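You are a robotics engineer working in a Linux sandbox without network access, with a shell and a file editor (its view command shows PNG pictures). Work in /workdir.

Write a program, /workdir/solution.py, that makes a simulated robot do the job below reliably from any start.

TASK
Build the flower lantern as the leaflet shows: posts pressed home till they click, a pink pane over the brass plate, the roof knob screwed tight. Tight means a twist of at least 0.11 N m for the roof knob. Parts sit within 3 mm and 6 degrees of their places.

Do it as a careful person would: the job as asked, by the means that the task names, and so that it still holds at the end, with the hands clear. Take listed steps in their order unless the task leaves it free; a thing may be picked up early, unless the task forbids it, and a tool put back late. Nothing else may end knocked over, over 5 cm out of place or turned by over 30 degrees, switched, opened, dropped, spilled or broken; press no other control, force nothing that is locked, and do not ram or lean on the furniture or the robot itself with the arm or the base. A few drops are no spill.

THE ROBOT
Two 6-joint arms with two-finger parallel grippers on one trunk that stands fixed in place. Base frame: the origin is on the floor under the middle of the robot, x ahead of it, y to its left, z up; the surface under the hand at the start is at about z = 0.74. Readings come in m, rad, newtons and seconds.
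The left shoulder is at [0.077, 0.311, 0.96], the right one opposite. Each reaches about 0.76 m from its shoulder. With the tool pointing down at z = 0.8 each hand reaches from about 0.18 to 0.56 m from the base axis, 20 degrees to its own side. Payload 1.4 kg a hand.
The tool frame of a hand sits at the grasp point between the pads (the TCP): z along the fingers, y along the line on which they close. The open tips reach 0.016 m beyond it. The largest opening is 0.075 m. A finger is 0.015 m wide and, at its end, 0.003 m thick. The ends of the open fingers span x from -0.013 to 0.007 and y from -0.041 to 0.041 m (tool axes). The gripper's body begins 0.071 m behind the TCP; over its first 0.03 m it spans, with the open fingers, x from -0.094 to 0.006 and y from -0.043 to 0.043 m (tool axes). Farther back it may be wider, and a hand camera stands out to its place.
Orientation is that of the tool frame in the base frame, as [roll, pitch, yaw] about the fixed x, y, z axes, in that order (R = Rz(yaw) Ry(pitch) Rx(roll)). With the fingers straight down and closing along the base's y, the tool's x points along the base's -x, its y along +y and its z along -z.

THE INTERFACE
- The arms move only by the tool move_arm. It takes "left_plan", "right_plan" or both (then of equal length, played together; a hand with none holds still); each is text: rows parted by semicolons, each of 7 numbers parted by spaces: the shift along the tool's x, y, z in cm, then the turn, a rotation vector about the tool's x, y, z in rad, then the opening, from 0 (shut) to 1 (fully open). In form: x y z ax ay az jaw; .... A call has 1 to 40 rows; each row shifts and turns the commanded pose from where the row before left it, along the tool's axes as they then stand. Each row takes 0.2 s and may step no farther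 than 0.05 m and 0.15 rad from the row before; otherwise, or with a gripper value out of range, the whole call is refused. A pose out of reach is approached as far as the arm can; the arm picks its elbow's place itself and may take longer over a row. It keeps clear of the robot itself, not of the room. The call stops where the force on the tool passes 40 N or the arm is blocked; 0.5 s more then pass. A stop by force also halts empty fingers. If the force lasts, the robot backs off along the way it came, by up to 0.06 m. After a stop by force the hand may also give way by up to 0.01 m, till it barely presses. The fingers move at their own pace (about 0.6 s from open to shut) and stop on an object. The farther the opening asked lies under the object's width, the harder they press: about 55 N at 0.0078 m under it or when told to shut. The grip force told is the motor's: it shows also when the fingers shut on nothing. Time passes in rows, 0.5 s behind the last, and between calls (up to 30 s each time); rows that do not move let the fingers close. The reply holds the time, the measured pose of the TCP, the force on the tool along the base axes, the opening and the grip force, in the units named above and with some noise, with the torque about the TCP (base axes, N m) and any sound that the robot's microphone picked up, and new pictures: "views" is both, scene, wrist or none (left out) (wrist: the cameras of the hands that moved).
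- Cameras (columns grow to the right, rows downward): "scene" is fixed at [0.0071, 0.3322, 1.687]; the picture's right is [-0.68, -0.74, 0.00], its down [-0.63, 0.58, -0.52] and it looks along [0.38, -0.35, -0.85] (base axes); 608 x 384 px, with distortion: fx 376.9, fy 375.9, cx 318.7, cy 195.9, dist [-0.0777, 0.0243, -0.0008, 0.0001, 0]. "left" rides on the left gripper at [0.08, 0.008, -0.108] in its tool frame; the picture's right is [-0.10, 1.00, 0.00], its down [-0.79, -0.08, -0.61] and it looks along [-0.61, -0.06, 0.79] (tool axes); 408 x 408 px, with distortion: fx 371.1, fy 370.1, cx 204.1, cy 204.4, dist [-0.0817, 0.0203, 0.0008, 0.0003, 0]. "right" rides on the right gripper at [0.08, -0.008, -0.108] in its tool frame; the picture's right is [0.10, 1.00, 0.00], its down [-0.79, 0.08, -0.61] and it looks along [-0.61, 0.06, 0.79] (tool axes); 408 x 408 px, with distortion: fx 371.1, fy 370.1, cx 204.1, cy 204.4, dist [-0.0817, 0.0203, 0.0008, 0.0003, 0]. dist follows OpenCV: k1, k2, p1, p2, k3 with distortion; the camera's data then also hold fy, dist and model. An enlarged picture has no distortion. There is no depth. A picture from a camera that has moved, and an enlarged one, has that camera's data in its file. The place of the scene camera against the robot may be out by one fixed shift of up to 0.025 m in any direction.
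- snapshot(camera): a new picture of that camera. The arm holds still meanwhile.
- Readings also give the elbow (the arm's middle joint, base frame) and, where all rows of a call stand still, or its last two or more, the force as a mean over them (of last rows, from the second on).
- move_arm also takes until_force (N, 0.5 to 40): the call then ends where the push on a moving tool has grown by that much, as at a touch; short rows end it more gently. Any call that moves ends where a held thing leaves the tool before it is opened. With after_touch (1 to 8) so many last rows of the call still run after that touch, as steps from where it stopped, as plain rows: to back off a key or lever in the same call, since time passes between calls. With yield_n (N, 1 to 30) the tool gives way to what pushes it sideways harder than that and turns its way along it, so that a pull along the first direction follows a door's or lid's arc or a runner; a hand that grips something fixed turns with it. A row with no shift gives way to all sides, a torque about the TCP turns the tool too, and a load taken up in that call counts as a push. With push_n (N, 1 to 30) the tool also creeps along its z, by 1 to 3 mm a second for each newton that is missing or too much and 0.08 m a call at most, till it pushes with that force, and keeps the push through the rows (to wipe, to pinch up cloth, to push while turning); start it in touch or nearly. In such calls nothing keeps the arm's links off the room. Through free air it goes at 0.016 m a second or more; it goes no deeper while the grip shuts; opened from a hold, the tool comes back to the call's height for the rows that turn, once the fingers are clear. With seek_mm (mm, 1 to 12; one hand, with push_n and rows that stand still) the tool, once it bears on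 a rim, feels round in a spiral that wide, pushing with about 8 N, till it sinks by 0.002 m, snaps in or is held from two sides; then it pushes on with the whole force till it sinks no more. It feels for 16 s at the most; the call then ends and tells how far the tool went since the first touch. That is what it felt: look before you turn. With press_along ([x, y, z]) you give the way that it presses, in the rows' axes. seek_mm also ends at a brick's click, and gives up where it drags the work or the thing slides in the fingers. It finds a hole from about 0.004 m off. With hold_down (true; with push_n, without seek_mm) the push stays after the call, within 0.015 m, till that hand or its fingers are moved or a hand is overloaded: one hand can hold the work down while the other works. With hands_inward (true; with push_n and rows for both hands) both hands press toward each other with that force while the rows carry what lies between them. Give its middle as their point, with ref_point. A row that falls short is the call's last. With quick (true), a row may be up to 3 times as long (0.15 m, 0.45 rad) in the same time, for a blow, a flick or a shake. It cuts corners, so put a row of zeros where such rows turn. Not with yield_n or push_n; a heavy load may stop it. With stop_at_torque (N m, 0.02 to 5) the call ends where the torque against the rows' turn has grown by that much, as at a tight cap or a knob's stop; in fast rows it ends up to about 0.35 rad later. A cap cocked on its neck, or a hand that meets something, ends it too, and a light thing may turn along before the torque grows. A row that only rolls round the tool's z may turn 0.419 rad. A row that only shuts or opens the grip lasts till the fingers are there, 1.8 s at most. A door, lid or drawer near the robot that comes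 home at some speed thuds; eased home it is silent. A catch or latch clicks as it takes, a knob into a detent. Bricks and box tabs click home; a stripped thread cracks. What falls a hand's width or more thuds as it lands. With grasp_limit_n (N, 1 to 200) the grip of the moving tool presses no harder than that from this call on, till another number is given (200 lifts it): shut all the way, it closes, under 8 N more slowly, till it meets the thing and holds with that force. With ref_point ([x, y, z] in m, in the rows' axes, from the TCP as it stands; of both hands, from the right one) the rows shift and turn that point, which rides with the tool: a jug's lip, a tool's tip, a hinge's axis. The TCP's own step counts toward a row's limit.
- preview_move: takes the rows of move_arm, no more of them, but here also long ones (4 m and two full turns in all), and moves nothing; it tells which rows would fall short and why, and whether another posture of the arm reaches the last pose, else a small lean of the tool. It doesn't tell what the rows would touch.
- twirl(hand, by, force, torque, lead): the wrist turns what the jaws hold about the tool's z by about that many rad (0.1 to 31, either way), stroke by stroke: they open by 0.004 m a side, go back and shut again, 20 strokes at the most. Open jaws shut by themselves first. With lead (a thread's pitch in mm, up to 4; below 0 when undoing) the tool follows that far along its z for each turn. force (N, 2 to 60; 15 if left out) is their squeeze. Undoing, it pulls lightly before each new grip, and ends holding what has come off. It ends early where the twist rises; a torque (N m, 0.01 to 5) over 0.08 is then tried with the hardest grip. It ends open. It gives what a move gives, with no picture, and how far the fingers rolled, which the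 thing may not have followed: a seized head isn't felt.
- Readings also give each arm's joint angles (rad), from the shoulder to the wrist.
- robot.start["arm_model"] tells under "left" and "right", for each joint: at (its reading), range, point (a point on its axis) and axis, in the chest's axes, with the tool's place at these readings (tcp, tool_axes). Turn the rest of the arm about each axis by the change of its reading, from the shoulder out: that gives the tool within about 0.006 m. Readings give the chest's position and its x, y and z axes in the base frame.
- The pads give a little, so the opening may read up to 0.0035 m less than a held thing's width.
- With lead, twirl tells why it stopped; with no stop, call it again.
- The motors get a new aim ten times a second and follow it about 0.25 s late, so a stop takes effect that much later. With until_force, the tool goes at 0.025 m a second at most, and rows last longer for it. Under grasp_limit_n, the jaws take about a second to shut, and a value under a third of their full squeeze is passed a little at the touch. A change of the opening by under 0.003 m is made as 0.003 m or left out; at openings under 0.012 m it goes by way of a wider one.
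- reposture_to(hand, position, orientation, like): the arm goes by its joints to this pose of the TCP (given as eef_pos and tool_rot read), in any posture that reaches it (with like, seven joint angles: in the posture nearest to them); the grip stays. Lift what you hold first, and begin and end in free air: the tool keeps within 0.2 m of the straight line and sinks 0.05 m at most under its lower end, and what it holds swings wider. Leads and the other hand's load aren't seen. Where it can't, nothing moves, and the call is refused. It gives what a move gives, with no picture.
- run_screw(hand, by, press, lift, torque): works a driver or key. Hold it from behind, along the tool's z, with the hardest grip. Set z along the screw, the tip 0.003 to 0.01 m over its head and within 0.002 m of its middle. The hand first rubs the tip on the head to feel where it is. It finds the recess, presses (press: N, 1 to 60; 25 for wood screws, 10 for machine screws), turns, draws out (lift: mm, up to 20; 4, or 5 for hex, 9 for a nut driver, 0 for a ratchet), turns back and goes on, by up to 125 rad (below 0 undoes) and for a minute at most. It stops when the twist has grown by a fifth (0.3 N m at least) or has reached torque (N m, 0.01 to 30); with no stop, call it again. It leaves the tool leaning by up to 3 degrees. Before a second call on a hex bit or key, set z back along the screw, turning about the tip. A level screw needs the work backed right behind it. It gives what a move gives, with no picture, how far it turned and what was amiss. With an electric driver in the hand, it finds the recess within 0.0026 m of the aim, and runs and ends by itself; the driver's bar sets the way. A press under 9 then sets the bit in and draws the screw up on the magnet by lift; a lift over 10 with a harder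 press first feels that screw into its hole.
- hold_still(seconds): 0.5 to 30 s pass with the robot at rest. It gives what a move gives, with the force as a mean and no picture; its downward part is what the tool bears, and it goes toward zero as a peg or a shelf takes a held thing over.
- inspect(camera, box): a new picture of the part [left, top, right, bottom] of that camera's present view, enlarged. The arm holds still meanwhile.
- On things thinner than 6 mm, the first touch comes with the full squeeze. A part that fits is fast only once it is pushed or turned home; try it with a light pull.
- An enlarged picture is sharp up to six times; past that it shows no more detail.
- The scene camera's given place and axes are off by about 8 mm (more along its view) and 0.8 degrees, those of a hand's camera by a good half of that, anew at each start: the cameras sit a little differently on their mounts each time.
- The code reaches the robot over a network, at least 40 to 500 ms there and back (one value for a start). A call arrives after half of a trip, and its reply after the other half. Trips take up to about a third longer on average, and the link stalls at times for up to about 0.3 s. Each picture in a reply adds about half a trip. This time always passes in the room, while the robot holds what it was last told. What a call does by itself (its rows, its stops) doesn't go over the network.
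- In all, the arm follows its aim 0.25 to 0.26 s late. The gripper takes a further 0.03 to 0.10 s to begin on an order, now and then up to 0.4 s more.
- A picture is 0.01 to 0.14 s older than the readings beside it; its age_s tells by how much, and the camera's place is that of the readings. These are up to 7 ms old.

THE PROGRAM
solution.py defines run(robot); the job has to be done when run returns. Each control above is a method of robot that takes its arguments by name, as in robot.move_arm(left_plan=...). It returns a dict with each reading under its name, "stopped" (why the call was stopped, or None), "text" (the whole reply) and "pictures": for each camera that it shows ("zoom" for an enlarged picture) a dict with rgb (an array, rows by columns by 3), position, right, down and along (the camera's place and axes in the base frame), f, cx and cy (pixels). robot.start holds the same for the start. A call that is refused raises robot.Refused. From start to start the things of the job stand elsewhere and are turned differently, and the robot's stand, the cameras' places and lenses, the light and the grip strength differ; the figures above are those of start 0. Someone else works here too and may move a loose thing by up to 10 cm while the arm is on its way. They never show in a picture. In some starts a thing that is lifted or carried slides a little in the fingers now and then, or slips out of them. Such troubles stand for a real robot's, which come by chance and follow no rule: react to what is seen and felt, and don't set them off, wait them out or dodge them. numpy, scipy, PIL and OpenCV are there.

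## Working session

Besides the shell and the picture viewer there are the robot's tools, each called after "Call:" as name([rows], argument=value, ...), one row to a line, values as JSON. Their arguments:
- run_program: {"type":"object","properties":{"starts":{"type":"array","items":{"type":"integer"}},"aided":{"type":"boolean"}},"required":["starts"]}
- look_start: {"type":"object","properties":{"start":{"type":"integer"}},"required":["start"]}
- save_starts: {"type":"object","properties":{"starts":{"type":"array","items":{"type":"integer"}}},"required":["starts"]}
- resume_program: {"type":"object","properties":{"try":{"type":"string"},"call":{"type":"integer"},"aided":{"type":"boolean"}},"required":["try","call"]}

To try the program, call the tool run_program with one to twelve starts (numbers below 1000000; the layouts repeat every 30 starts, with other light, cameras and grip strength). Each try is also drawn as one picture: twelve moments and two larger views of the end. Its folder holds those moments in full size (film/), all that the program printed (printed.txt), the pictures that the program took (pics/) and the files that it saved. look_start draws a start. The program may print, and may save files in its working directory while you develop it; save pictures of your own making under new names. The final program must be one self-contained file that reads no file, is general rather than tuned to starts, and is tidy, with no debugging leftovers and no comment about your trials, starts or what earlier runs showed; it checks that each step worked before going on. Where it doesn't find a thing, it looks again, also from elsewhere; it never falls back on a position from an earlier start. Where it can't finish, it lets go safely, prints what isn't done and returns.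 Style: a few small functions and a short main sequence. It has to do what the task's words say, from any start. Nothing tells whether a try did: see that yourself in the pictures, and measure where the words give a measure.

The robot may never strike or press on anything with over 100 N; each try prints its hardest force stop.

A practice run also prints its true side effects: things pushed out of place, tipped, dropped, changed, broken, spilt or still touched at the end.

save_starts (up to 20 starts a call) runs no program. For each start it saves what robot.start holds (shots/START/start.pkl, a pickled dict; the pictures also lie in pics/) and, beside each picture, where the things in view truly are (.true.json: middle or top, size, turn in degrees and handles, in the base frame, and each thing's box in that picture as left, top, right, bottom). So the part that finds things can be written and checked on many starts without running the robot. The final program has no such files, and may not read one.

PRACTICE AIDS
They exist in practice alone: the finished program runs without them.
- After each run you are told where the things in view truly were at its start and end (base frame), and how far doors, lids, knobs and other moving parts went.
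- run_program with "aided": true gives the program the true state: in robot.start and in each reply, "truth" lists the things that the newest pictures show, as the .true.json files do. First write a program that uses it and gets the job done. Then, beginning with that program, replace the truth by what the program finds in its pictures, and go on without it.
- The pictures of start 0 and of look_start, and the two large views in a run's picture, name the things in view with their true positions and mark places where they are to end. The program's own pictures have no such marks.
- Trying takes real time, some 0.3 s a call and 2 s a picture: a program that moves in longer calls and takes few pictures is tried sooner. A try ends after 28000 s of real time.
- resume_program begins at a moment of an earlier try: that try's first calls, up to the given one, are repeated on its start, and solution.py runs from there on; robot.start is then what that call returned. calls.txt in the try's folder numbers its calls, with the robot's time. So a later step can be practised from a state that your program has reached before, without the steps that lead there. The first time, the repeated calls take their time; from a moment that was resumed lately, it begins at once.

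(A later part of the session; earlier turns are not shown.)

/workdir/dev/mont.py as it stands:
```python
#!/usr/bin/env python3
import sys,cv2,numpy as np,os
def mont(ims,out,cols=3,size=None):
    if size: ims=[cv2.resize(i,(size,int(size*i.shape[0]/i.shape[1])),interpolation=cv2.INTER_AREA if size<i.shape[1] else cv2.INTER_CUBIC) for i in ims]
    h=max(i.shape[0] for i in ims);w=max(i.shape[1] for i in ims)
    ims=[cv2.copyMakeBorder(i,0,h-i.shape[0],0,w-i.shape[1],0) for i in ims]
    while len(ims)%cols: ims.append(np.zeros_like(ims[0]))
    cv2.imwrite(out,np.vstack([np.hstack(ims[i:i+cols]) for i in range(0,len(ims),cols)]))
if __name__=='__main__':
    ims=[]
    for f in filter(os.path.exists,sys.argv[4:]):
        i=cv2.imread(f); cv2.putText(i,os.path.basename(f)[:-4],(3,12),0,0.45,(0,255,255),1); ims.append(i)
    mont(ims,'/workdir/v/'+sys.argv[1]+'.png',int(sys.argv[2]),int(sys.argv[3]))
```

```bash
cd /workdir; cat src/k_plan.py src/n_job.py; cat dev/dbg.py dev/tr.py dev/x7.py
```

```text
# ---------------------------------------------------------------- planning

GAP = 16 * MM


def between(a, b, share):
    return pose(a[:3, 3] + share * (b[:3, 3] - a[:3, 3]), a[:3, :3] @ turn(share * turn_vector(inv(a) @ b)))


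def span(a, b):
    """How far the hand's parts move, roughly, between two poses."""
    return math.dist(a[:3, 3], b[:3, 3]) + 0.12 * math.acos(max(-1, min(1, (np.vdot(a[:3, :3], b[:3, :3]) - 1) / 2)))


def heading(T):
    return np.arctan2(-T[0, 1], T[1, 1])


def bearing(arm, T):
    toward = T[:2, 3] - arm.shoulder[:2]
    return np.arctan2(toward[1], toward[0])


def swing_of(arm, T):
    """How far the hand is turned from the way that its arm points."""
    return wrap(heading(T) - bearing(arm, T), 2 * np.pi)


def room(world, T, opening, but=(), load=None):
    """The room round the hand at pose T, and round the points of its load (given in the hand's frame)."""
    points, radii = HAND_BALLS[:, :3] + np.outer(HAND_BALLS[:, 4], EY * opening / 2), HAND_BALLS[:, 3]
    if load is not None:
        points, radii = np.r_[points, load], np.r_[radii, np.zeros(len(load))]
    return clearance(apply(T, points), radii, [world.room, *world.things(*but)])


def within_reach(world, arm, T, slack=0.3 * MM):
    """Whether the arm gets its hand to that pose with its forearm clear of things."""
    if np.linalg.norm(T[:3, 3] - arm.shoulder) > 0.8 or any(span(T, bar) < 0.03 - 6 * slack for bar in arm.barred):
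        return False
    angles, short = arm.posture(T)
    reading, joints, _ = arm.joints.forward(angles)
    forearm = apply(arm.calibration.robot_on_board, np.linspace(joints[2], joints[3], 8))
    return (short < slack and reading[0, 3] > 0.205
            and clearance(apply(reading, HAND_BALLS[:, :3]), HAND_BALLS[:, 3], [world.stand]) > -slack
            and clearance(forearm, np.full(8, 0.05), world.things(arm.held)) > 0)


def approach(world, arm, T, opening, part, part_pose):
    """The pose from which the hand goes in to T, or to which it draws back, with nothing between its fingers; or None."""
    taken = world.with_load(part)
    ghosts = [Thing(thing.shape, part_pose @ inv(part.T) @ thing.T) for thing in taken]
    points = HAND_BALLS[:, :3] + np.outer(HAND_BALLS[:, 4], EY * part.width / 4)
    for way in (-T[:3, 2], unit(EZ - T[:3, 2]), EZ):
        for length in np.arange(0, 0.111, 0.01):
            back = moved(T, length * way)
            if room(world, back, opening, taken) < min(1.2 * MM + 0.08 * length, 5 * MM):
                break
            if (length >= 0.03 and clearance(apply(back, points), HAND_BALLS[:, 3], ghosts) > 9 * MM
                    and room(world, back, 0, taken) > 3 * MM):
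                if within_reach(world, arm, back):
                    return back
                break
    return None


def stance(world, arm, part, seat, grasp):
    """Of the part's turns on the seat, the handiest in which the arm can hold it there and lift it out; or None."""
    options = [T for T in part.turned(seat.T) if (T @ grasp)[2, 2] < -0.3 and abs((T @ grasp)[2, 1]) < 0.35]
    shifts = [(seat.top + 8 * MM) * EZ, 0 * EZ, *(seat.play * way for way in (EX, -EX, EY, -EY) if seat.play)]
    for T in sorted(options, key=lambda T: abs(swing_of(arm, T @ grasp) - seat.swing)):
        hand = T @ grasp
        if (abs(swing_of(arm, hand)) < 2.5
                and all(room(world, hand, part.width + gap, world.with_load(part)) > 1.2 * MM for gap in (GAP, 0))
                and all(within_reach(world, arm, moved(hand, shift)) for shift in shifts)
                and approach(world, arm, hand, part.width + GAP, part, T) is not None):
            return T
    return None


def vacant(world, place, half, but=()):
    """Whether a square of the mat is free of things."""
    ticks = np.linspace(-half, half, 2 + int(half / 0.005))
    points = np.array([[place[0] + x, place[1] + y, z * MM] for x in ticks for y in ticks for z in (2, 9)])
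    return clearance(points, np.zeros(len(points)), world.things(*but)) > 0


def free_places(world, part, near, apart):
    """Places on the mat with room for a hand round the part, the nearest to a point first."""
    half, found = np.abs(part.shape.middle[:, :2]).max(), []
    grid = [np.array([x, y]) for x in np.arange(-0.165, 0.07, 0.02) for y in np.arange(-0.34, 0.35, 0.01)]
    for place in sorted(grid, key=lambda place: np.linalg.norm(place - near[:2])):
        if (on_mat(place + half * SQUARE).all() and all(math.dist(place, other) > apart for other in found)
                and vacant(world, place, max(half + 0.01, 0.047), [part])):
            found.append(place)
    return found


def rests(world, part):
    """Seats on which the part can be put down between the arms, to be taken anew or to be righted step by step."""
    places = free_places(world, part, apply(world.arms[0].calibration.robot_on_board, [0.34, 0, 0]), 0.05)
    places = sorted(places, key=lambda place: math.dist(place, world.base.T[:2, 3]) < 0.18)[:16]
    poses = [upright(*place) for place in places if part not in world.panes]
    if part.tipping and lean_of(part.T) > 45 * DEG:
        poses += [upright(*place, 0, yaw * np.pi / 4) @ part.tipped(90) for place in places[:12] for yaw in range(8)]
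    if part.tipping and lean_of(part.T) > 135 * DEG:
        poses += [upright(*place) @ part.tipped(180) for place in places]
    return [Seat(T, play=8) for T in poses]


def free_arms(world, y):
    return sorted((arm for arm in world.arms if not arm.held), key=lambda arm: abs(arm.shoulder[1] - y))


def next_move(world, part, seat, rise, last_holds):
    """The arm, its hold, the seat and the part's pose there for the first of the fewest moves to the seat."""
    start, stops = Seat(part.T, depth=rise / MM), rests(world, part)
    middle = (part.T[1, 3] + seat.T[1, 3]) / 2
    arms = [part.holder] if part.holder in world.arms else free_arms(world, middle)
    grasps = last_holds + [grasp for grasp in part.holds + part.tipping if not any(grasp is g for g in last_holds)]

    @cache
    def held_at(place, arm, index):
        return stance(world, arm, part, place, grasps[index])

    @cache
    def move(source, target):
        for index in range(len(last_holds if target is seat else grasps)):
            for arm in arms:
                known, other = (target, source) if target is seat else (source, target)
                if held_at(known, arm, index) is not None and held_at(other, arm, index) is not None:
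                    shift = inv(start.T) @ held_at(source, arm, index)
                    return arm, shift @ grasps[index], target, held_at(target, arm, index) @ inv(shift)
        return None

    if part.holder in arms:
        for target in [seat, *stops]:
            goal = stance(world, part.holder, part, target, inv(part.local))
            if goal is not None:
                return part.holder, inv(part.local), target, goal
    elif move(start, seat):
        return move(start, seat)
    first_moves, queue = {}, [] if part.holder in arms else [start]
    for source in queue:
        for stop in stops:
            if stop not in first_moves and move(source, stop):
                first_moves[stop] = first_moves.get(source) or move(source, stop)
                queue.append(stop)
                if move(stop, seat):
                    return first_moves[stop]
    raise NoWay(f"no arm can bring the {part.name} to its place", part)


def choose_site(world):
    """A place for the base that both arms reach, and at which the right hand can turn the knob from straight above."""
    x, shoulder = MAT_MIDDLE[0] - MAT_HALF[0] + 0.07, world.arms[1].shoulder
    first = shoulder[1] + np.sqrt(max(0.35 ** 2 - (x - shoulder[0]) ** 2, 0.1 ** 2))
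    places = [(x, y) for y in np.arange(first, min(first - MM, shoulder[1] + 0.14), -0.01)]
    movable = [world.base, world.cup, world.candle, world.knob]
    free = [place for half in (0.11, 0.095, 0.08) for place in places if vacant(world, place, half, movable)]
    return Seat(upright(*(free + places)[0]))


def route(world, arm, goal):
    """Poses that take the hand and its load to the goal, round everything known."""
    start, opening = arm.T, max(arm.jaw, arm.opening)
    but = world.with_load(arm)
    load = np.concatenate([apply(inv(start) @ thing.T, thing.shape.middle) for thing in but]) if but else None
    ends = [(end, room(world, end, opening, but, load)) for end in (start, goal)]

    def exits(end):
        inward = unit((arm.shoulder - end[:3, 3]) * [1, 1, 0])
        sideways = [0 * EX, 0.05 * inward, 0.11 * inward, -0.08 * EX, -0.16 * EX, 0.07 * EY, -0.07 * EY]
        return [moved(end, up * EZ + shift) for up in (0, 0.03, 0.06, 0.1, 0.14, 0.18, 0.22) for shift in sideways]

    leaving, arriving, middle = exits(start), exits(goal), (start[1, 3] + goal[1, 3]) / 2
    hubs = [hand_pose([arm.shoulder[0] + ahead, middle, z], np.arctan2(middle - arm.shoulder[1], ahead), 0.2)
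            for ahead, z in ((0.28, 0.2), (0.28, 0.26))]
    paths = sorted(([start, a, *hub, b, goal] for a in leaving for b in arriving for hub in ([], hubs[:1], hubs[1:])),
                   key=lambda path: sum(map(span, path, path[1:])))

    def free(a, b, margin):
        poses = [between(a, b, share) for share in np.linspace(0, 1, int(span(a, b) / 0.015) + 2)[:0:-1]]
        needed = (min(margin, *(least - MM + 14 * margin * span(T, end) for end, least in ends)) for T in poses)
        return (all(room(world, T, opening, but, load) > need for T, need in zip(poses, needed))
                and all(span(T, start) < 0.03 or within_reach(world, arm, T, 5 * MM) for T in poses[::2]))

    for margin in (14 * MM, 8 * MM, 4 * MM):
        tested = {}
        for path in paths:
            legs = list(zip(path, path[1:]))
            for a, b in [legs[0], legs[-1], *legs[1:-1]]:
                if (id(a), id(b)) not in tested:
                    tested[id(a), id(b)] = free(a, b, margin)
                if not tested[id(a), id(b)]:
                    break
            else:
                return [b for a, b in legs if span(a, b) > 0.1 * MM]
    raise NoWay(f"the {arm.side} arm found no free way")


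# ---------------------------------------------------------------- the job

def lay_knob_ready(world, site):
    """Stands the knob where the lantern will neither be in its way nor hide it."""
    def suits(place, apart=0.195):
        return abs(place[1] - site[1]) > apart and place[0] < -0.04

    if not (suits(world.knob.T[:2, 3], 0.15) and lean_of(world.knob.T) < 20 * DEG):
        set_aside(world, world.knob, site - [0, 0.2], suits)


def fit_cup_and_candle(world):
    put_in(world, world.cup, Seat(upright(0, 0, DECK), world.base, 6))
    put_in(world, world.candle, Seat(upright(0, 0, 4 * MM), world.cup, 16))


def bring_base_near(world):
    seat = choose_site(world)
    site = seat.T[:2, 3]
    for part in (world.roof, world.frame):
        if not vacant(world, site, 0.078, world.things(part)):
            set_aside(world, part, part.T[:2, 3], lambda place: np.abs(place - site).max() > 0.17)
    lay_knob_ready(world, site)
    put_in(world, world.base, seat, rise=0.012)
    lay_knob_ready(world, site)


def fit_posts(world):
    for post, (x, y) in zip(world.posts, [(1, -1), (1, 1), (-1, -1), (-1, 1)]):
        seat = Seat(upright(x * PITCH, y * PITCH, 14 * MM), world.base, 10)
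        put_in(world, post, seat, rise=0.025)
        if not post.clicked:
            press_home(world, post, seat)


def fit_panes(world):
    for pane, (x, y) in zip(world.panes, [(1, 0), (0, 1), (-1, 0), (0, -1)]):
        seat = Seat(upright(x * PITCH, y * PITCH, DECK, x * np.pi / 2), world.base, 98, top=108, bite=5)
        put_in(world, pane, seat, rise=0.03)


def fit_frame_and_roof(world):
    lay_knob_ready(world, world.base.T[:2, 3])
    put_in(world, world.frame, Seat(upright(0, 0, 124 * MM), world.base, 8))
    put_in(world, world.roof, Seat(upright(0, 0, 4 * MM), world.frame, 7))


def fit_knob(world):
    seat = Seat(upright(0, 0, 61.6 * MM), world.roof, 8.4, bite=1.2, swing=95 * DEG)
    world.knob.seat = seat
    screw_on(world, seat)


def stand_clear(world, arm):
    """Puts down what the hand still holds, and takes it out of the way."""
    if arm.held:
        with suppress(Trouble):
            set_aside(world, arm.held, arm.T[:2, 3])
    if part := arm.held:
        arm.go(moved(arm.T, -arm.T[2, 3] * EZ), until_force=8)
        let_go(arm)
        draw_back(world, arm, part)
    if arm.located:
        arm.go(*route(world, arm, arm.calibration.robot_on_board @ arm.home))


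STEPS = {"finding the parts": survey, "cup and candle": fit_cup_and_candle, "setting the base near": bring_base_near,
         "posts": fit_posts, "panes": fit_panes, "frame and roof": fit_frame_and_roof, "knob": fit_knob}


def run(robot):
    world, left = World(robot), list(STEPS)
    try:
        for name, step in STEPS.items():
            insist(world, step)
            left.remove(name)
        print("The lantern is built.")
    except (Trouble, robot.Refused) as trouble:
        print(f"Stopped, as {trouble}. Not done: {', '.join(left)}.")
    for arm in sorted(world.arms, key=lambda arm: not arm.held):
        with suppress(Trouble, robot.Refused):
            stand_clear(world, arm)


import pickle, sys, time, os, traceback
np.set_printoptions(precision=1, suppress=True, linewidth=200)
_log = open('log.txt', 'w', buffering=1)
_G = dict(n=0, W=None, robot=None, pics=True)
def log(*a): _log.write(' '.join(map(str, a)) + '\n')
def f1(v): return ','.join(f'{x:.1f}' for x in np.ravel(v))
def sd(T): return f1(step_of(T) / spread(1, 1))
def truths(r):
    c = r['truth']; return c['things'] if isinstance(c, dict) else c
class Recorder:
    def __init__(self, robot):
        self.r, self.Refused, self.start, self.f, self.n = robot, robot.Refused, robot.start, open('rec.pkl', 'wb'), 0
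        self.put('start', {}, robot.start); _G['robot'] = self; self.last = robot.start
    def put(self, name, kw, reply):
        d = dict(reply); d['pictures'] = {c: {**p, 'rgb': cv2.imencode('.png', np.ascontiguousarray(p['rgb']), [16, 1])[1]} for c, p in (reply.get('pictures') or {}).items()}
        pickle.dump((name, kw, d), self.f); self.f.flush()
    def __getattr__(self, name):
        def call(**kw):
            reply = getattr(self.r, name)(**kw); self.put(name, kw, reply); self.n += 1; self.last = reply if 'time_s' in reply else self.last
            if reply.get('pictures'): self.lastpic = reply
            extra = [l for l in reply['text'].split('\n') if not l.startswith(('stops so far', 'time_s', 'left_', 'right_', 'chest', 'left joints', 'right joints', 'truth')) and name not in ('snapshot', 'inspect')]
            if extra or reply['stopped']: log(f'    c{self.n}', name, {k: v for k, v in kw.items() if 'plan' not in k and k != 'press_along'}, ' | '.join(extra)[:600 if name == 'twirl' else 200])
            return reply
        return call
def overlay(fit, view):
    im = (255 * (view.rgb[..., ::-1] / 255.) ** 0.7).astype(np.uint8).copy()
    for e in fit.edges:
        if e.view is not view: continue
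        s = e.thing.shape
        a, b = (view.project(apply(e.thing.T, s.middle[e.index] + t * s.half[e.index])) for t in (-.5, .5))
        for p, q, m in zip(a, b, e.miss):
            c = (0, 255, 0) if abs(m) < 1 else (0, 0, 255) if np.isfinite(m) else (255, 128, 0)
            cv2.line(im, tuple((p * 16).astype(int)), tuple((q * 16).astype(int)), c, 1, cv2.LINE_AA, 4)
    return im
def dump_state(W):
    allt = [W.board] + W.posts + W.panes + W.loose + W.arms
    ix = lambda t: None if t is None else allt.index(t)
    return dict(parts=[(None if p.local is None else p.local.copy(), ix(p.holder), (p.name, getattr(p, 'clicked', 0), getattr(p, 'fitted', 0), (p.seat.local, ix(p.seat.holder), p.seat.depth) if hasattr(p, 'seat') else None)) for p in allt], stand=W.stand.local,
                arms=[dict(state=a.calibration.state.copy(), P=a.calibration.P.copy(), mount=a.mount, jaw=a.jaw, held=ix(a.held), located=a.located, angles=a.angles, reading=a.reading, opening=a.opening) for a in W.arms])
def load_state(W, st):
    allt = [W.board] + W.posts + W.panes + W.loose + W.arms
    for p, (local, h, name) in zip(allt, st['parts']): p.local, p.holder, p.clicked = local, None if h is None else allt[h], name[1] is True
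    for p, (local, h, name) in zip(allt, st['parts']):
        if len(name) > 2 and name[3]: p.fitted, p.seat = name[2], Seat(name[3][0], None if name[3][1] is None else allt[name[3][1]], name[3][2] / MM)
    for a, d in zip(W.arms, st['arms']):
        a.calibration.state, a.calibration.P = d['state'], d['P']; a.held = None if d['held'] is None else allt[d['held']]
        for k in ('mount', 'jaw', 'located', 'angles', 'reading', 'opening'): setattr(a, k, d[k])
        a.shape = hand_shape(a.opening); a.errors = a.calibration.errors(a.angles, a.calibration.state)
_states = open('states.pkl', 'wb')
def checkpoint(W, tag):
    pickle.dump((_G['robot'].n, tag, dump_state(W)), _states); _states.flush()
def read_states(run):
    out = []
    with open(f'/workdir/runs/{run}/states.pkl', 'rb') as f:
        while True:
            try: out.append(pickle.load(f))
            except EOFError: return out
def resumed(robot, run, call):
    with open(f'/workdir/runs/{run}/rec.pkl', 'rb') as f: st = pickle.load(f)[2]
    st['pictures'] = {c: {**p, 'rgb': cv2.imdecode(p['rgb'], 1)} for c, p in st['pictures'].items()}
    now, robot.start = robot.start, st; robot.n = call
    robot.f.seek(0); robot.f.truncate()
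    with open(f'/workdir/runs/{run}/rec.pkl', 'rb') as f:
        for i in range(call + 1):
            r = pickle.load(f)
            if 'left_opening' in r[2]: now = robot.last = r[2]
            pickle.dump(r if i == 0 else (r[0], r[1], {**r[2], 'pictures': {}}), robot.f)
    W = World(robot); load_state(W, [s for n, t, s in read_states(run) if n == call][-1])
    for a in W.arms: a.read(now)
    if W.base.holder is None: W.base.local = upright(*W.base.T[:2, 3], 0, yaw_of(W.base.T))
    return W
_look = World.look
def look(self, arm, *a, **k):
    _G['W'] = self; checkpoint(self, 'look'); c = _G['robot'].n; fit = _look(self, arm, *a, **k); _G['n'] += 1
    who = sys._getframe(1).f_code.co_name
    views = fit.views
    if _G['pics']:
        for i, v in enumerate(views): cv2.imwrite(f'n{c:04d}{"abcde"[i]}.jpg', overlay(fit, v))
    sup = lambda *t: '%d/%d' % fit.support(*t)
    log(f'  n{c:04d}', who, arm.side[0], 'board', sup(self.board), '' if fit.anchored else 'ADRIFT', sd(inv(fit.expected[0]) @ arm.local),
        *[f'| {p.name} {sup(p)} {sd(inv(e) @ p.local)}' for p, e in list(zip(fit.nodes, fit.expected))[1:]])
    return fit
World.look = look
_settle = World.settle
def settle(self, views, part, guesses):
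    a = part.T; s = _settle(self, views, part, guesses)
    if not isinstance(part.holder, Arm) and sys._getframe(1).f_code.co_name != 'locate': log('  settled', part.name, f'{s:.2f}', sd(inv(a) @ part.T))
    return s
World.settle = settle
def traced(name, after=None, before=None):
    fn = globals()[name]
    def wrapper(*a, **k):
        if before: before(*a, **k)
        out = fn(*a, **k)
        if after: after(out, *a, **k)
        return out
    globals()[name] = wrapper
def seat_err(part, seat): return sd(inv(part.nearest_turn(seat.T)) @ part.T)
def tilt_of(T): return np.arctan2(-T[2, 0], -T[2, 2]) / DEG
traced('next_move', lambda o, W, p, g, *a: log('  chose', o[0].side, '' if o[2] is g else 'REST', 'tilt', f1(tilt_of(o[1])), f1(o[1][:3, 3] / MM), 'headings', f1([heading(p.T @ o[1]) / DEG, heading(o[3] @ o[1]) / DEG])))
traced('put_in', lambda o, W, p, s, *a, **k: log('  FINAL', p.name, seat_err(p, s)), lambda W, p, *a, **k: (checkpoint(W, p.name), log('==', p.name, 'c', _G['robot'].n, 't', _G['robot'].last['time_s'])))
traced('align', lambda o, W, arm, s: log('  aligned', seat_err(arm.held, s), f1(arm.force)))
def _pd(o, arm, force, s, **k):
    if arm.held and _G.get('seat'): log('  pushed', force, seat_err(arm.held, _G['seat']), f1(arm.force))
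traced('push_down', _pd)
traced('carry', None, lambda W, p, seat, *a, **k: _G.update(seat=seat))
traced('set_down', None, lambda W, arm, seat, *a, **k: _G.update(seat=seat))
traced('enter', lambda o, W, arm, s, *a: log('  entered', seat_err(arm.held, s), f1(arm.force)))
traced('sink', lambda o, W, arm, s: log('  sunk', seat_err(arm.held, s), f1(arm.force)))
traced('pick', lambda o, W, arm, p, g, r: log('  picked', o, arm.opening, sd(inv(g) @ inv(p.local))))
traced('press_home', None, lambda W, p, seat: (_G.update(seat=seat), checkpoint(W, 'press')))
def _fh(W, arm, view, *a, **k): _G['fh'] = arm.held.local
def _fh2(o, W, arm, view, *a, **k):
    d = step_of(inv(_G['fh']) @ arm.held.local) / spread(1, 1)
    if np.abs(d).max() > .6: log('  SHIFTED', f1(d))
traced('follow_hold', _fh2, _fh)
traced('locate', lambda o, W, views, p, seats: log('  located', p.name, f'lead {o[0]:.2f} {o[1]:.2f}', len(views), 'on', getattr(p.holder, 'name', None), f1(apply(p.T, p.centre) / MM), 'lean', f1(lean_of(p.T) / DEG), 'yaw', f1(yaw_of(p.T) / DEG)))
traced('showing', lambda o, W, v, t, p, *a: log('  showing', p.name, f'{o:.2f}'))
traced('recover', None, lambda W, ps: ps and (checkpoint(W, 'recover'), log('  FIND', [p.name for p in ps], 'c', _G['robot'].n)))
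traced('set_aside', None, lambda W, p, *a, **k: (checkpoint(W, p.name), log('== aside', p.name, 'c', _G['robot'].n)))
def print(*a, _print=print, **k): _print(*a, **k); log('  SAID', *a, 'c', _G['robot'].n)
traced('regrip', lambda o, W, arm, k, s: log('  gap', f1(o / MM), 'roof', f1(yaw_of(W.roof.local) / DEG), 'base', sd(W.base.T)))
traced('roll', lambda o, arm, k, a, *r, **kw: kw and log('  rolled', f1(a / DEG), o, arm.reply[arm.side + '_moment'], f1(arm.force)))
RESUME = None
def _wrap(name, fn):
    def step(W):
        log('#####', name, 'c', _G['robot'].n, 'cpu', round(time.process_time()), 'real', round(time.time() - _T0))
        try: fn(W)
        except Trouble: raise
        except BaseException: log(traceback.format_exc()); raise
        checkpoint(W, name)
    return step
STEPS = {name: _wrap(name, fn) for name, fn in STEPS.items()}
_run, _T0 = run, time.time()
def run(robot):
    global World
    robot = Recorder(robot)
    if RESUME:
        W = resumed(robot, *RESUME[:2]); World = lambda robot: W
        for name in list(STEPS)[:RESUME[2]]: del STEPS[name]
    _run(robot); log('END c', robot.n, 'cpu', round(time.process_time()), 'real', round(time.time() - _T0))
```

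```bash
cd /workdir; cat src/d_vision.py src/e_grid.py src/f_chain.py
```

```text
# ---------------------------------------------------------------- fitting shapes to pictures

def on_level(T, rays, height=0.0):
    """Where the rays of a camera at pose T meet a level plane."""
    rays = rays @ T[:3, :3].T
    return T[:3, 3] + rays * (T[2, 3] - height) / np.maximum(-rays[:, 2:], 0.05)


class View(Thing):
    """A picture and the pose of its camera, which rides on a hand."""

    def __init__(self, picture, local, holder=None):
        super().__init__(None, local, holder)
        self.hand = [Thing(holder.shape, inv(local), self)] if holder else []
        self.rgb = np.asarray(picture["rgb"], np.float32)
        self.light = self.rgb ** GAMMA
        self.focal = np.array([picture["f"], picture.get("fy", picture["f"])])
        self.centre = np.array([picture["cx"], picture["cy"]])
        self.dist = np.array(picture.get("dist", np.zeros(5)), float)
        self.size = np.array(self.rgb.shape[1::-1])

    def pixels(self, local):
        xy = np.clip(local[..., :2] / np.maximum(local[..., 2:], 1e-3), -1.5, 1.5)
        x, y = xy[..., 0], xy[..., 1]
        k1, k2, p1, p2 = self.dist[:4]
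        r2 = x * x + y * y
        radial = 1 + r2 * (k1 + r2 * k2)
        bent = [x * radial + 2 * p1 * x * y + p2 * (r2 + 2 * x * x), y * radial + 2 * p2 * x * y + p1 * (r2 + 2 * y * y)]
        return np.stack(bent, -1) * self.focal + self.centre

    def project(self, points):
        return self.pixels(apply(inv(self.T), points))

    def rays(self, pixels):
        """Directions of the pixels in the camera's axes."""
        plain = (np.asarray(pixels, float).reshape(-1, 1, 2) - self.centre) / self.focal
        xy = cv2.undistortPoints(plain, np.eye(3), self.dist).reshape(-1, 2)
        return np.c_[xy, np.ones(len(xy))]

    def inside(self, pixels, margin=3):
        return np.all((pixels > margin) & (pixels < self.size - 1 - margin), -1)

    def colours(self, pixels, image=None):
        grid = pixels.reshape(-1, pixels.shape[-2], 2).astype(np.float32)
        values = cv2.remap(self.rgb if image is None else image, grid, None, cv2.INTER_LINEAR,
                           borderMode=cv2.BORDER_REPLICATE)
        return values.reshape(pixels.shape[:-1] + values.shape[2:])

    def heights(self, things=()):
        """Per pixel, the height at which it shows the hand, one of the things or the table."""
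        columns, rows = np.meshgrid(*(np.arange(2, size, 4) for size in self.size))
        ground = on_level(self.T, self.rays(np.dstack([columns, rows])), -MAT_THICK)
        heights = relief(self.T[:3, 3], ground, [*self.hand, *things]).reshape(rows.shape)
        return cv2.resize(heights.astype(np.float32), tuple(self.size), interpolation=cv2.INTER_NEAREST)

    def tinted(self, weights):
        """Per pixel, from 0 to 1, how much more of a tint it has than its surroundings."""
        tint = np.log(cv2.blur(self.rgb, (3, 3)) + 15) @ weights
        level = np.clip(100 * (tint - np.percentile(tint, 70)), 0, 255).astype(np.uint8)
        return np.clip((level - 3.0 - cv2.medianBlur(level, 151)) / 9, 0, 1).astype(np.float32)

    def at(self, image, points, others):
        """The image's values at those of the points that are in sight."""
        pixels = self.project(points)
        seen = self.inside(pixels) & ~hidden(self.T[:3, 3], points, [*self.hand, *others])
        return self.colours(pixels, image)[seen]

    def visible(self, thing, others):
        """Indices of the thing's edge pieces that this camera should see."""
        shape, T, eye = thing.shape, thing.T, self.T[:3, 3]
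        points = apply(T, shape.middle)
        ahead = (points - eye) @ self.T[:3, 2] > 0.03
        index = np.flatnonzero(shape.facing(apply(inv(T), eye)) & ahead & self.inside(self.project(points)))
        for end in (-0.7, 0.7):
            ends = apply(T, shape.middle[index] + end * shape.half[index])
            index = index[~hidden(eye, ends, [*self.hand, *others])] if len(index) else index
        return index


class Edges:
    """The edges that a picture shows near the places where a thing's edge pieces are expected."""

    def __init__(self, view, thing, others, radius):
        index = view.visible(thing, others)
        shape = thing.shape
        a, b = (view.project(apply(thing.T, shape.middle[index] + s * shape.half[index])) for s in (-1, 1))
        long_enough = np.linalg.norm(b - a, axis=1) > 1.5
        self.view, self.thing, self.radius, self.index = view, thing, radius, index[long_enough]
        self.points, half = shape.middle[self.index], (b - a)[long_enough] / 2
        self.ruling = shape.kind[self.index] == RULING
        self.normal = unit(half[:, ::-1] * [-1, 1])
        self.origin = view.project(apply(thing.T, self.points))
        self.weight = np.minimum(1, np.linalg.norm(half, axis=1) / 3)
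        self.miss = np.full(len(self.index), np.inf)
        if len(self.index):
            self.search(half, radius)

    def search(self, half, radius):
        across = np.arange(-radius - 3, radius + 3.1, 0.5)
        along = np.linspace(-0.7, 0.7, 5)
        grid = (self.origin[:, None, None] + along[:, None, None] * half[:, None, None]
                + across[:, None] * self.normal[:, None, None])
        profile = self.view.colours(grid, self.view.light).mean(1)
        level = GAMMA * (gaussian_filter1d(profile.mean(2), 4, axis=1) + 25 ** GAMMA)
        step = np.linalg.norm(gaussian_filter1d(profile, 1.3, axis=1, order=1), axis=2)
        ridge = -5 * gaussian_filter1d(profile.mean(2), 2.2, axis=1, order=2)
        response = np.where(self.ruling[:, None], ridge, step)
        left, top, right = response[:, :-2], response[:, 1:-1], response[:, 2:]
        peak = (top > left) & (top >= right) & (np.abs(across[1:-1]) <= radius)
        strength = np.where(peak, top / level[:, 1:-1], 0)
        place = across[1:-1] + 0.25 * (right - left) / np.maximum(2 * top - left - right, 1e-6)
        best = np.argsort(-strength, 1)[:, :4]
        self.places = np.take_along_axis(place, best, 1)
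        self.sure = np.clip((np.take_along_axis(strength, best, 1) - 0.015) / 0.05, 0, 1)

    def equations(self, scale):
        """Rows, misses and weights of the pieces for a small motion of the thing in the board's frame."""
        view, world = self.view, apply(self.thing.T, self.points)
        local = apply(inv(view.T), world)
        offset = ((view.pixels(local) - self.origin) * self.normal).sum(1)
        misses = self.places - offset[:, None]
        votes = self.sure / (1 + (misses / scale) ** 2) ** 2
        pick = np.arange(len(votes)), votes.argmax(1)
        self.miss = np.where(self.sure[pick] > 0.1, misses[pick], np.inf)
        gain = self.normal * view.focal / local[:, 2:]
        push = np.c_[gain, -(gain * local[:, :2]).sum(1) / local[:, 2]] @ view.T[:3, :3].T
        return np.c_[push, np.cross(world, push)], misses[pick], votes[pick] * self.weight


class Fit:
    """Adjusts poses till things lie on the pictures' edges.

    `free` maps each thing or camera that may move to how far it may be off: six deviations or their covariance.
    """

    def __init__(self, free, others=()):
        self.nodes, self.others, self.edges = list(free), others, []
        self.expected = [node.local.copy() for node in free]
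        self.prior = block_diag(*(np.linalg.inv(doubt) if doubt.ndim > 1 else np.diag(doubt ** -2)
                                  for doubt in free.values()))

    def refine(self, views, things, radii, anchors=()):
        """Looks for the things' edges within each radius in turn; the anchors are in their places already."""
        others = list(dict.fromkeys([*things, *anchors, *self.others]))
        for radius in radii:
            found = [Edges(view, thing, others, min(radius, 3) if thing in anchors else radius)
                     for view in views for thing in [*things, *anchors]]
            self.edges = [edges for edges in found if len(edges.index)]
            for narrowing in np.geomspace(0.7, 0.2, 5):
                self.improve(narrowing)
        return self

    def undo(self):
        for node, local in zip(self.nodes, self.expected):
            node.local = local

    def improve(self, narrowing):
        astray = np.concatenate([step_of(inv(local) @ node.local) for node, local in zip(self.nodes, self.expected)])
        H, g = self.prior, -self.prior @ astray
        for edges in self.edges:
            scale = max(0.7, narrowing * edges.radius)
            rows, misses, weights = edges.equations(scale)
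            J = np.zeros((len(rows), len(g)))
            for i, node in enumerate(self.nodes):
                sign = (node in edges.thing.chain()) - (node in edges.view.chain())
                R, p = node.T[:3, :3], node.T[:3, 3]
                J[:, 6 * i:6 * i + 6] = sign * np.c_[rows[:, :3] @ R, (rows[:, 3:] - np.cross(p, rows[:, :3])) @ R]
            weights = weights / max(1.0, scale) ** 2
            H, g = H + J.T @ (weights[:, None] * J), g + J.T @ (weights * misses)
        self.covariance = np.linalg.inv(H)
        for node, step in zip(self.nodes, (self.covariance @ g).reshape(-1, 6)):
            node.local = node.local @ nudge(step)

    def doubt(self, node):
        i = 6 * self.nodes.index(node)
        return self.covariance[i:i + 6, i:i + 6]

    def support(self, *things):
        """How many of the things' pieces lie on an edge, and how many were looked for."""
        hits = [np.abs(edges.miss) < 1 for edges in self.edges if edges.thing in things]
        return sum(int(hit.sum()) for hit in hits), sum(len(hit) for hit in hits)

    def share(self, *things):
        hits, sought = self.support(*things)
        return hits / (sought + 3)

    def evidence(self):
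        """How well those pieces lie on edges that would move in the picture if the things rose or sank."""
        total = 0
        for edges in self.edges:
            rows, _, votes = edges.equations(1.6)
            crowd = (np.linalg.norm(edges.origin - edges.origin[:, None], axis=2) < 5) @ edges.weight
            total += np.minimum(1, 2 * MM * np.abs(rows[:, 2])) / np.maximum(crowd, 1) @ (votes - 0.3 * edges.weight)
        return total


def ruled_lines(view):
    """Pixels on the mat's thin pale lines, and the way that the line runs at each."""
    grey = np.log(view.rgb.mean(2) + 20)
    thin = cv2.morphologyEx(cv2.GaussianBlur(grey, (0, 0), 0.7), cv2.MORPH_TOPHAT, np.ones((7, 7)))
    ground = cv2.medianBlur(view.rgb.astype(np.uint8), 9).astype(np.float32)
    dull = (np.ptp(ground, axis=2) < 0.25 * ground.max(2)) & (ground.max(2) > 30) & (ground.max(2) < 200)
    gx, gy = (cv2.Sobel(thin, cv2.CV_32F, *order) for order in ((1, 0), (0, 1)))
    xx, yy, xy = (cv2.GaussianBlur(a, (0, 0), 2) for a in (gx * gx, gy * gy, gx * gy))
    straight = np.hypot(xx - yy, 2 * xy) > 0.6 * (xx + yy)
    rows, columns = np.nonzero((thin > 0.08) & dull & straight & (view.heights() < 0))
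    across = 0.5 * np.arctan2(2 * xy, xx - yy)[rows, columns]
    return np.c_[columns, rows], np.c_[-np.sin(across), np.cos(across)]


def pose_over_grid(view):
    """The camera's pose from the mat's lines alone, up to whole squares: first from a small patch, then from all."""
    pixels, ways = ruled_lines(view)
    if len(pixels) < 400:
        return None
    T, rays = view.T, view.rays(pixels)
    points = on_level(T, rays)
    axis = np.abs(on_level(T, view.rays(pixels + ways)) - points)[:, :2].argmin(1)
    pick, distance = (np.arange(len(axis)), axis), np.linalg.norm(points - np.median(points, 0), axis=1)
    waves = np.exp(2j * np.pi * (points[pick] - GRID_START[axis]) / GRID - (distance / 0.05) ** 2)
    T = moved(T, [*(-np.angle(waves[axis == i].sum()) / (2 * np.pi) * GRID for i in (0, 1)), 0])
    for radius in np.geomspace(0.04, 0.4, 16):
        points = on_level(T, rays)
        reach, miss = points - T[:3, 3], wrap(GRID_START[axis] - points[pick], GRID)
        normal = np.eye(3)[axis] - np.outer(reach[pick] / reach[:, 2], EZ)
        J = np.c_[normal, np.cross(reach, normal)]
        weight = np.exp(-(distance / radius) ** 2) / (1 + (miss / 0.003) ** 2) ** 2 / 0.005 ** 2
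        step = np.linalg.solve(J.T @ (weight[:, None] * J) + np.diag(spread([30, 30, 8], 2) ** -2), J.T @ (weight * miss))
        T = pose(T[:3, 3] + step[:3], turn(step[3:]) @ T[:3, :3])
    return T


def edge_field(view, blur=1.5, things=()):
    """Per pixel, how surely an edge passes, as a vector at twice its normal's angle, and from what height up it counts.

    The mat's lines and the edges of the things are left out.
    """
    image = cv2.GaussianBlur(np.log(cv2.morphologyEx(view.rgb, cv2.MORPH_OPEN, np.ones((4, 4))) + 25), (0, 0), 0.8)
    gx, gy = (cv2.Sobel(image, cv2.CV_32F, *order, scale=1 / 8) for order in ((1, 0), (0, 1)))
    xx, yy, xy = (cv2.GaussianBlur(a.sum(2), (0, 0), blur) for a in (gx * gx, gy * gy, gx * gy))
    heights = cv2.dilate(view.heights(things), np.ones((7, 7)))
    for thing in things:
        shape, index = thing.shape, view.visible(thing, things)
        index = index[shape.kind[index] != RULING]
        ends = [view.project(apply(thing.T, shape.middle[index] + s * shape.half[index])) for s in (-1, 1)]
        cv2.polylines(heights, list(np.stack(ends, 1).round().astype(np.int32)), False, 1.0, 5)
    return np.dstack([(xx - yy) / (xx + yy + 0.002), 2 * xy / (xx + yy + 0.002), heights])


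def edge_scores(view, field, shape, poses, most):
    """For the shape at each of the poses: its pieces' summed agreement with the field, and their number."""
    index = np.random.default_rng(0).permutation(np.flatnonzero(shape.kind != RULING))[:most]
    R, p = np.split((inv(view.T) @ poses)[:, :3].astype(np.float32), [3], axis=2)
    place, piece = np.nonzero(shape.facing(-(R * p).sum(1), index))
    middles, ends = ((R @ points[index].T.astype(np.float32) + p)[place, :, piece]
                     for points in (shape.middle, shape.middle + shape.half))
    pixels = view.pixels(middles)
    way = unit(view.pixels(ends) - pixels)
    values = field[tuple(np.clip(pixels.round().astype(int), 0, view.size - 1).T[::-1])]
    counted = view.inside(pixels) & (middles @ view.T[2, :3] + view.T[2, 3] > values[:, 2] - 3 * MM)
    agreeing = values[:, 0] * (way[:, 1] ** 2 - way[:, 0] ** 2) - 2 * values[:, 1] * way[:, 0] * way[:, 1]
    return np.array([np.bincount(place, weights, len(poses)) for weights in (counted * agreeing, counted)])


# ---------------------------------------------------------------- the arms

JOINTS, OPEN = [0, 1, 3, 4, 5, 6], 0.075


def hand_pose(position, yaw, tilt):
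    """Fingers down, then tilted forward about the closing line, then turned about the vertical."""
    return pose(position, turn(yaw * EZ) @ turn(-tilt * EY) @ np.diag([-1.0, 1, -1]))


class Chain:
    """The joints of one arm, in the robot's frame."""

    def __init__(self, start, side):
        model = start["arm_model"][side]
        chest = pose(start["chest position"], Rotation.from_matrix(np.transpose(start["chest axes"])).as_matrix())
        self.zero, self.range = np.array(model["at"])[JOINTS], np.array(model["range"])[JOINTS]
        self.points = apply(chest, np.array(model["point"])[JOINTS])
        self.axes = unit(np.array(model["axis"])[JOINTS] @ chest[:3, :3].T)
        self.tool = chest @ pose(model["tcp"], Rotation.from_matrix(np.transpose(model["tool_axes"])).as_matrix())
        self.usable = self.range + [0.05, -0.05]
        self.usable[2, 0] = 0.77  # stretched farther, the arm swings long after its readings have come to rest

    def forward(self, angles):
        """The tool's pose, and a point on each joint's axis with that axis."""
        R, shift, points, axes = np.eye(3), np.zeros(3), np.empty((6, 3)), np.empty((6, 3))
        for i, angle in enumerate(angles - self.zero):
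            points[i], axes[i] = R @ self.points[i] + shift, R @ self.axes[i]
            R = R @ turn(self.axes[i] * angle)
            shift = points[i] - R @ self.points[i]
        return pose(shift, R) @ self.tool, points, axes

    def solve(self, goal, errors=0):
        """Joint angles, well inside their ranges, for a pose of the tool, and how far they fall short of it."""
        toward = goal[:2, 3] - 0.17 * goal[:2, 2] - 0.04 * goal[:2, 0] - self.points[0, :2]
        angles = np.array([np.arctan2(toward[1], toward[0]) * self.axes[0, 2], 0.6, 1.4, 0.8, 1.57, 0])
        low, high = self.usable[:, 0] - np.minimum(errors, 0), self.usable[:, 1] - np.maximum(errors, 0)
        for _ in range(25):
            T, points, axes = self.forward(angles + errors)
            miss = np.r_[goal[:3, 3] - T[:3, 3], 0.2 * cv2.Rodrigues(goal[:3, :3] @ T[:3, :3].T)[0].ravel()]
            if np.linalg.norm(miss) < 0.3 * MM:
                break
            J = np.c_[np.cross(axes, T[:3, 3] - points), 0.2 * axes].T
            step = J.T @ np.linalg.solve(J @ J.T + 2e-5 * np.eye(6), miss)
            before, angles = angles, np.clip(angles + step * min(1, 0.7 / np.abs(step).max()), low, high)
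            if np.abs(angles - before).max() < 2e-4:
                break
        return angles, np.linalg.norm(miss)


class Calibration:
    """A Kalman filter for where the tool truly is on the board, given the motors' readings.

    Its state: the joints' zero errors (6), their play (6), the sag of three joints under the arm's weight (3),
    an offset of the tool (6) and an offset of the board (6).
    """
    PLAY = np.array([0.12, 0.08, 0.08, 0.15, 0.25, 0.25]) * DEG

    def __init__(self, chain, board):
        self.chain, self.board, self.state = chain, board, np.zeros(27)
        self.P = np.diag(np.r_[np.array([0.6, 0.8, 0.8, 2, 2, 3.5]) * DEG, self.PLAY, [1 * DEG] * 3,
                               spread(1.5, 0.5), spread([150, 250, 10], [0.2, 0.2, 3])] ** 2)

    def errors(self, angles, state):
        """How far the joints truly stand from their readings."""
        T, points, axes = self.chain.forward(angles)
        weights = np.array([points[1] + points[2], points[2] + points[3], points[4] + T[:3, 3]]) / 2
        load = [np.cross(weights[i:] - points[i + 1], -EZ).sum(0) @ axes[i + 1] for i in range(3)]
        return state[:6] + state[6:12] + np.r_[0, 1.3 * state[12:15] * load, 0, 0]

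    def predict(self, angles, reading, state=None):
        state = self.state if state is None else state
        true, read = (self.chain.forward(a)[0] for a in (angles + self.errors(angles, state), angles))
        return nudge(state[21:]) @ self.board @ true @ inv(read) @ reading @ nudge(state[15:21])

    @property
    def robot_on_board(self):
        return nudge(self.state[21:]) @ self.board

    def slopes(self, angles, reading):
        back = inv(self.predict(angles, reading))
        return np.array([step_of(back @ self.predict(angles, reading, self.state + 1e-5 * one))
                         for one in np.eye(27)]).T / 1e-5

    def covariance(self, angles, reading):
        H = self.slopes(angles, reading)
        return H @ self.P @ H.T + np.diag(spread(0.15, 0.04) ** 2)

    def adopt_board(self, other):
        self.state[21:] = other.state[21:]
        self.P[21:, 21:] = other.P[21:, 21:] + np.diag(spread(2, 0.2) ** 2)

    def travelled(self, change):
        kept = np.ones(27)
        kept[6:12] = np.exp(-np.abs(change) / (1.0 * DEG) - 0.05)
        self.state, self.P = self.state * kept, self.P * np.outer(kept, kept)
        self.P[6:12, 6:12] += np.diag(self.PLAY ** 2 * (1 - kept[6:12] ** 2))

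    def learn(self, angles, reading, seen, doubt):
        """Takes over a pose of the tool, with its covariance, that was fitted with this filter's as the prior."""
        before = self.state
        for _ in range(2):
            H = self.slopes(angles, reading)
            gain = self.P @ H.T @ np.linalg.inv(H @ self.P @ H.T + np.diag(spread(0.15, 0.04) ** 2))
            miss = step_of(inv(self.predict(angles, reading)) @ seen)
            self.state = before + gain @ (miss + H @ (self.state - before))
        kept = np.eye(27) - gain @ H
        self.P = kept @ self.P @ kept.T + gain @ (doubt + np.diag(spread(0.15, 0.04) ** 2)) @ gain.T
```

```bash
cd /workdir/dev; ./around 050_start114 "== frame" 3 75 | cut -c1-220
```

```text
  settled pane .84 0,-.2,-.7,0,0,-.4
  FINAL pane -.3,-.2,0,0,0,-.2
##### frame and roof c 554 cpu 234 real 2470
== frame c 554 t 797.5
  chose left  tilt 20.0 46.4,3.1,19.4 headings -50.8,-.3
  n0556 pick l board 169/176  -.8,.9,-.3,-.1,-.2,-.1
  settled frame .92 0,.4,.4,-.2,.2,-.1
  n0560 pick l board 112/117  -.8,.2,.1,-.1,-.1,.1
  picked True .0281 -.6,0,-1.2,-.1,0,.1
  n0564 watch l board 173/181  0,1.3,.5,-.2,.3,-.1 | base 0/0 0,0,0,0,0,-.1 | frame 117/124 0,0,0,0,0,0
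  n0574 watch l board 171/182  .4,1.1,.4,-.2,.1,0 | base 1/1 0,0,0,0,0,0 | frame 158/186 .1,-.1,.1,0,-.1,.1
  settled base .35 -.7,1.3,0,0,0,0
  n0580 watch l board 166/175  1.2,.1,.4,0,.3,.1 | base 1/2 0,0,0,0,0,0 | frame 154/186 .1,0,.1,0,-.1,0
  settled base .23 .7,1.4,0,0,0,.1
  n0588 watch l board 165/178  1.4,0,.1,0,.2,.2 | base 3/4 0,0,0,0,0,0 | frame 153/186 .1,0,.1,0,-.1,0
  settled base .29 .7,1.4,0,0,0,0
  n0592 watch l board 169/179  .3,.4,1.2,-.2,0,0 | base 0/2 0,0,0,0,0,0 | frame 154/186 .1,0,.1,0,-.1,0
  settled base .30 .7,1.3,0,0,0,0
  n0602 watch l board 167/177  .3,.6,.6,-.1,.1,.1 | base 0/2 0,0,0,0,0,0 | frame 151/185 .1,0,.1,0,-.1,0
  settled base .23 .7,1.3,0,0,0,0
  aligned -.1,1.7,9.0,.2,-.3,-.1 1.7,-2.8,.9
  pushed 5 -1.1,1.0,7.4,-.1,0,-.2 .6,-1.6,3.9
  pushed 5 -1.2,.9,7.2,-.2,.1,-.1 3.6,-3.7,8.5
  n0607 watch l board 161/167  -.3,.5,-.4,0,.1,-.1 | base 3/12 0,0,0,0,0,0 | frame 110/123 0,0,0,0,0,0
  n0612 watch l board 169/178  .7,0,.2,0,.2,.1 | base 1/5 -.1,0,0,0,0,.1 | frame 155/185 .1,0,0,-.1,-.1,0
  settled base .42 .8,1.4,0,0,0,0
  n0620 watch l board 161/177  .8,.3,.4,-.1,.2,.1 | base 1/1 0,0,0,0,0,0 | frame 154/185 .1,0,.1,0,-.1,0
  settled base .30 0,0,0,0,0,0
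  aligned .5,.5,11.3,0,.1,0 1.6,-2.1,.6
    c623 move_arm {'push_n': 5, 'seek_mm': 4} the left tool went since the first touch: [.0013, -.0001, -.0004]
  pushed 5 -.6,2.0,5.9,.4,-.6,-1.0 1.0,-1.3,8.1
  SHIFTED -.1,.5,.8,-.2,.5,-.4
  n0624 watch l board 153/159  -1.5,1.6,.2,-.3,-.2,-.2 | base 1/1 0,0,0,0,0,0 | frame 103/121 0,0,0,0,.1,-.1
  n0630 watch l board 169/176  1.1,.2,.6,-.1,.2,.1 | base 1/2 0,0,0,0,0,0 | frame 153/185 .1,0,.1,-.1,-.1,0
  settled base .37 0,0,0,0,0,0
  n0634 watch l board 173/181  0,.1,.1,0,.1,0 | base 1/2 -.1,0,0,0,0,0 | frame 151/185 .1,0,.1,0,-.1,0
  settled base .35 0,0,0,0,0,0
  aligned -.1,-.2,10.4,-.1,-.1,.2 -2.1,3.8,-3.1
    c637 move_arm {'push_n': 5, 'seek_mm': 4} the left tool went since the first touch: [-.0007, -.0002, -.0003]
  pushed 5 1.5,-.1,6.8,.4,.8,-.6 -7.4,6.7,4.4
    c638 move_arm {'push_n': 5, 'seek_mm': 4} the left tool went since the first touch: [.0013, -.0005, -.0003]
  pushed 5 .4,-1.3,6.2,.1,.1,-.2 -.7,-1.2,9.8
  n0639 watch l board 152/158  .9,-.4,-.9,.1,.1,.2 | base 1/1 0,0,0,0,0,0 | frame 109/121 0,0,0,-.1,-.1,0
  n0647 watch l board 164/177  .1,.7,.4,-.1,.2,.1 | base 2/2 0,0,0,0,0,0 | frame 155/185 .1,0,.1,-.1,-.1,0
  settled base .31 0,0,0,0,0,0
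  n0654 watch l board 168/175  .4,.9,1.0,-.2,.2,0 | base 0/0 0,0,0,0,0,0 | frame 154/185 .1,0,.1,0,-.1,0
  settled base .24 -1.4,0,0,0,0,-.1
  aligned .6,-.7,9.5,.3,-.3,0 4.5,-4.7,.9
    c657 move_arm {'push_n': 5, 'seek_mm': 4} the left tool went since the first touch: [.0007, .0004, -.0004]
  pushed 5 1.8,-2.8,5.6,.1,-.1,-.2 1.2,-3.8,12.6
  n0658 watch l board 151/159  .4,-.6,-.7,.1,-.1,.2 | base 1/1 0,0,0,0,0,0 | frame 110/121 0,0,0,0,0,0
  SHIFTED 0,-.9,-.7,.1,-.1,.1
  n0666 watch l board 168/177  .1,.8,.4,-.1,.1,0 | base 2/2 0,0,0,0,0,0 | frame 146/185 .1,0,.1,0,-.1,0
  settled base .24 0,0,0,0,0,0
  n0671 watch l board 171/181  -.2,.7,.7,-.1,0,0 | base 2/2 0,0,0,0,0,0 | frame 149/185 .1,0,.1,-.1,-.1,0
  settled base .34 0,0,0,0,0,0
  n0680 watch l board 167/176  0,.4,.3,-.1,.1,0 | base 2/2 -.1,0,0,0,0,.1 | frame 154/185 .1,0,.1,0,-.1,0
  settled base .28 0,0,0,0,0,0
  aligned .6,.1,10.6,.1,-.1,-.2 -3.8,5.3,-2.3
    c683 move_arm {'push_n': 5, 'seek_mm': 4} the left tool went since the first touch: [.0004, .0006, -.0003]
  pushed 5 1.5,-.2,5.6,.5,-.2,-.4 2.2,-3.4,12.0
  n0684 watch l board 161/167  -.4,.1,-.7,0,-.1,0 | base 0/0 0,0,0,0,0,0 | frame 98/121 0,0,0,-.1,0,0
  SAID Trying again, as the frame did not go into its place. c 687
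  FIND ['base', 'frame'] c 687
  settled base .76 -.6,-7.5,-.3,0,.1,-.8
  located base lead 1.00 1.00 3 on None -122.0,-55.0,11.7 lean .1 yaw -1.0
== aside frame c 694
##### frame and roof c 694 cpu 270 real 2995
== frame c 694 t 1033.6
  SAID Trying again, as no arm can bring the frame to its place. c 694
  FIND ['frame'] c 694
== aside frame c 694
##### frame and roof c 694 cpu 275 real 3001
== frame c 694 t 1033.6
  SAID Trying again, as no arm can bring the frame to its place. c 694
  FIND ['frame'] c 694
== aside frame c 694
##### frame and roof c 694 cpu 280 real 3006
== frame c 694 t 1033.6
```

```bash
cd /workdir/dev; ls ../runs/050_start114/n0574* ../runs/050_start114/n0580*; python3 mont.py a1 3 520 ../runs/050_start114/n0574?.jpg ../runs/050_start114/n0602?.jpg; ls v/a1.png; grep -h "settled base" ../runs/050_start1*/log.txt | awk '{print $3}' | sort | uniq -c | awk '{printf "%s:%s ", $2, $1}'
```

```text
../runs/050_start114/n0574a.jpg
../runs/050_start114/n0574b.jpg
../runs/050_start114/n0574c.jpg
../runs/050_start114/n0580a.jpg
../runs/050_start114/n0580b.jpg
../runs/050_start114/n0580c.jpg
0.19:1 0.23:3 0.24:2 0.25:1 0.27:1 0.28:1 0.29:1 0.30:2 0.31:2 0.32:1 0.34:1 0.35:2 0.36:3 0.37:1 0.41:2 0.42:4 0.43:2 0.47:1 0.48:2 0.49:1 0.50:2 0.52:1 0.53:1 0.57:2 0.58:1 0.61:1 0.62:1 0.63:2 0.64:1 0.65:1 0.67:1 0.68:4 0.69:1 0.70:4 0.71:4 0.72:10 0.73:12 0.74:17 0.75:17 0.76:17 0.77:20 0.78:28 0.79:26 0.80:22 0.81:34 0.82:20 0.83:24 0.84:21 0.85:17 0.86:7 0.87:4 0.88:7 0.89:1 0.90:1 ls: cannot access 'v/a1.png': No such file or directory
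```

View /workdir/dev/v/a1.png

```text
The path /workdir/dev/v/a1.png does not exist. Please provide a valid path.
```

```bash
cd /workdir/dev; cat mont.py; ls /workdir/v/a1.png
```

```text
#!/usr/bin/env python3
import sys,cv2,numpy as np,os
def mont(ims,out,cols=3,size=None):
    if size: ims=[cv2.resize(i,(size,int(size*i.shape[0]/i.shape[1])),interpolation=cv2.INTER_AREA if size<i.shape[1] else cv2.INTER_CUBIC) for i in ims]
    h=max(i.shape[0] for i in ims);w=max(i.shape[1] for i in ims)
    ims=[cv2.copyMakeBorder(i,0,h-i.shape[0],0,w-i.shape[1],0) for i in ims]
    while len(ims)%cols: ims.append(np.zeros_like(ims[0]))
    cv2.imwrite(out,np.vstack([np.hstack(ims[i:i+cols]) for i in range(0,len(ims),cols)]))
if __name__=='__main__':
    ims=[]
    for f in filter(os.path.exists,sys.argv[4:]):
        i=cv2.imread(f); cv2.putText(i,os.path.basename(f)[:-4],(3,12),0,0.45,(0,255,255),1); ims.append(i)
    mont(ims,'/workdir/v/'+sys.argv[1]+'.png',int(sys.argv[2]),int(sys.argv[3]))
/workdir/v/a1.png
```

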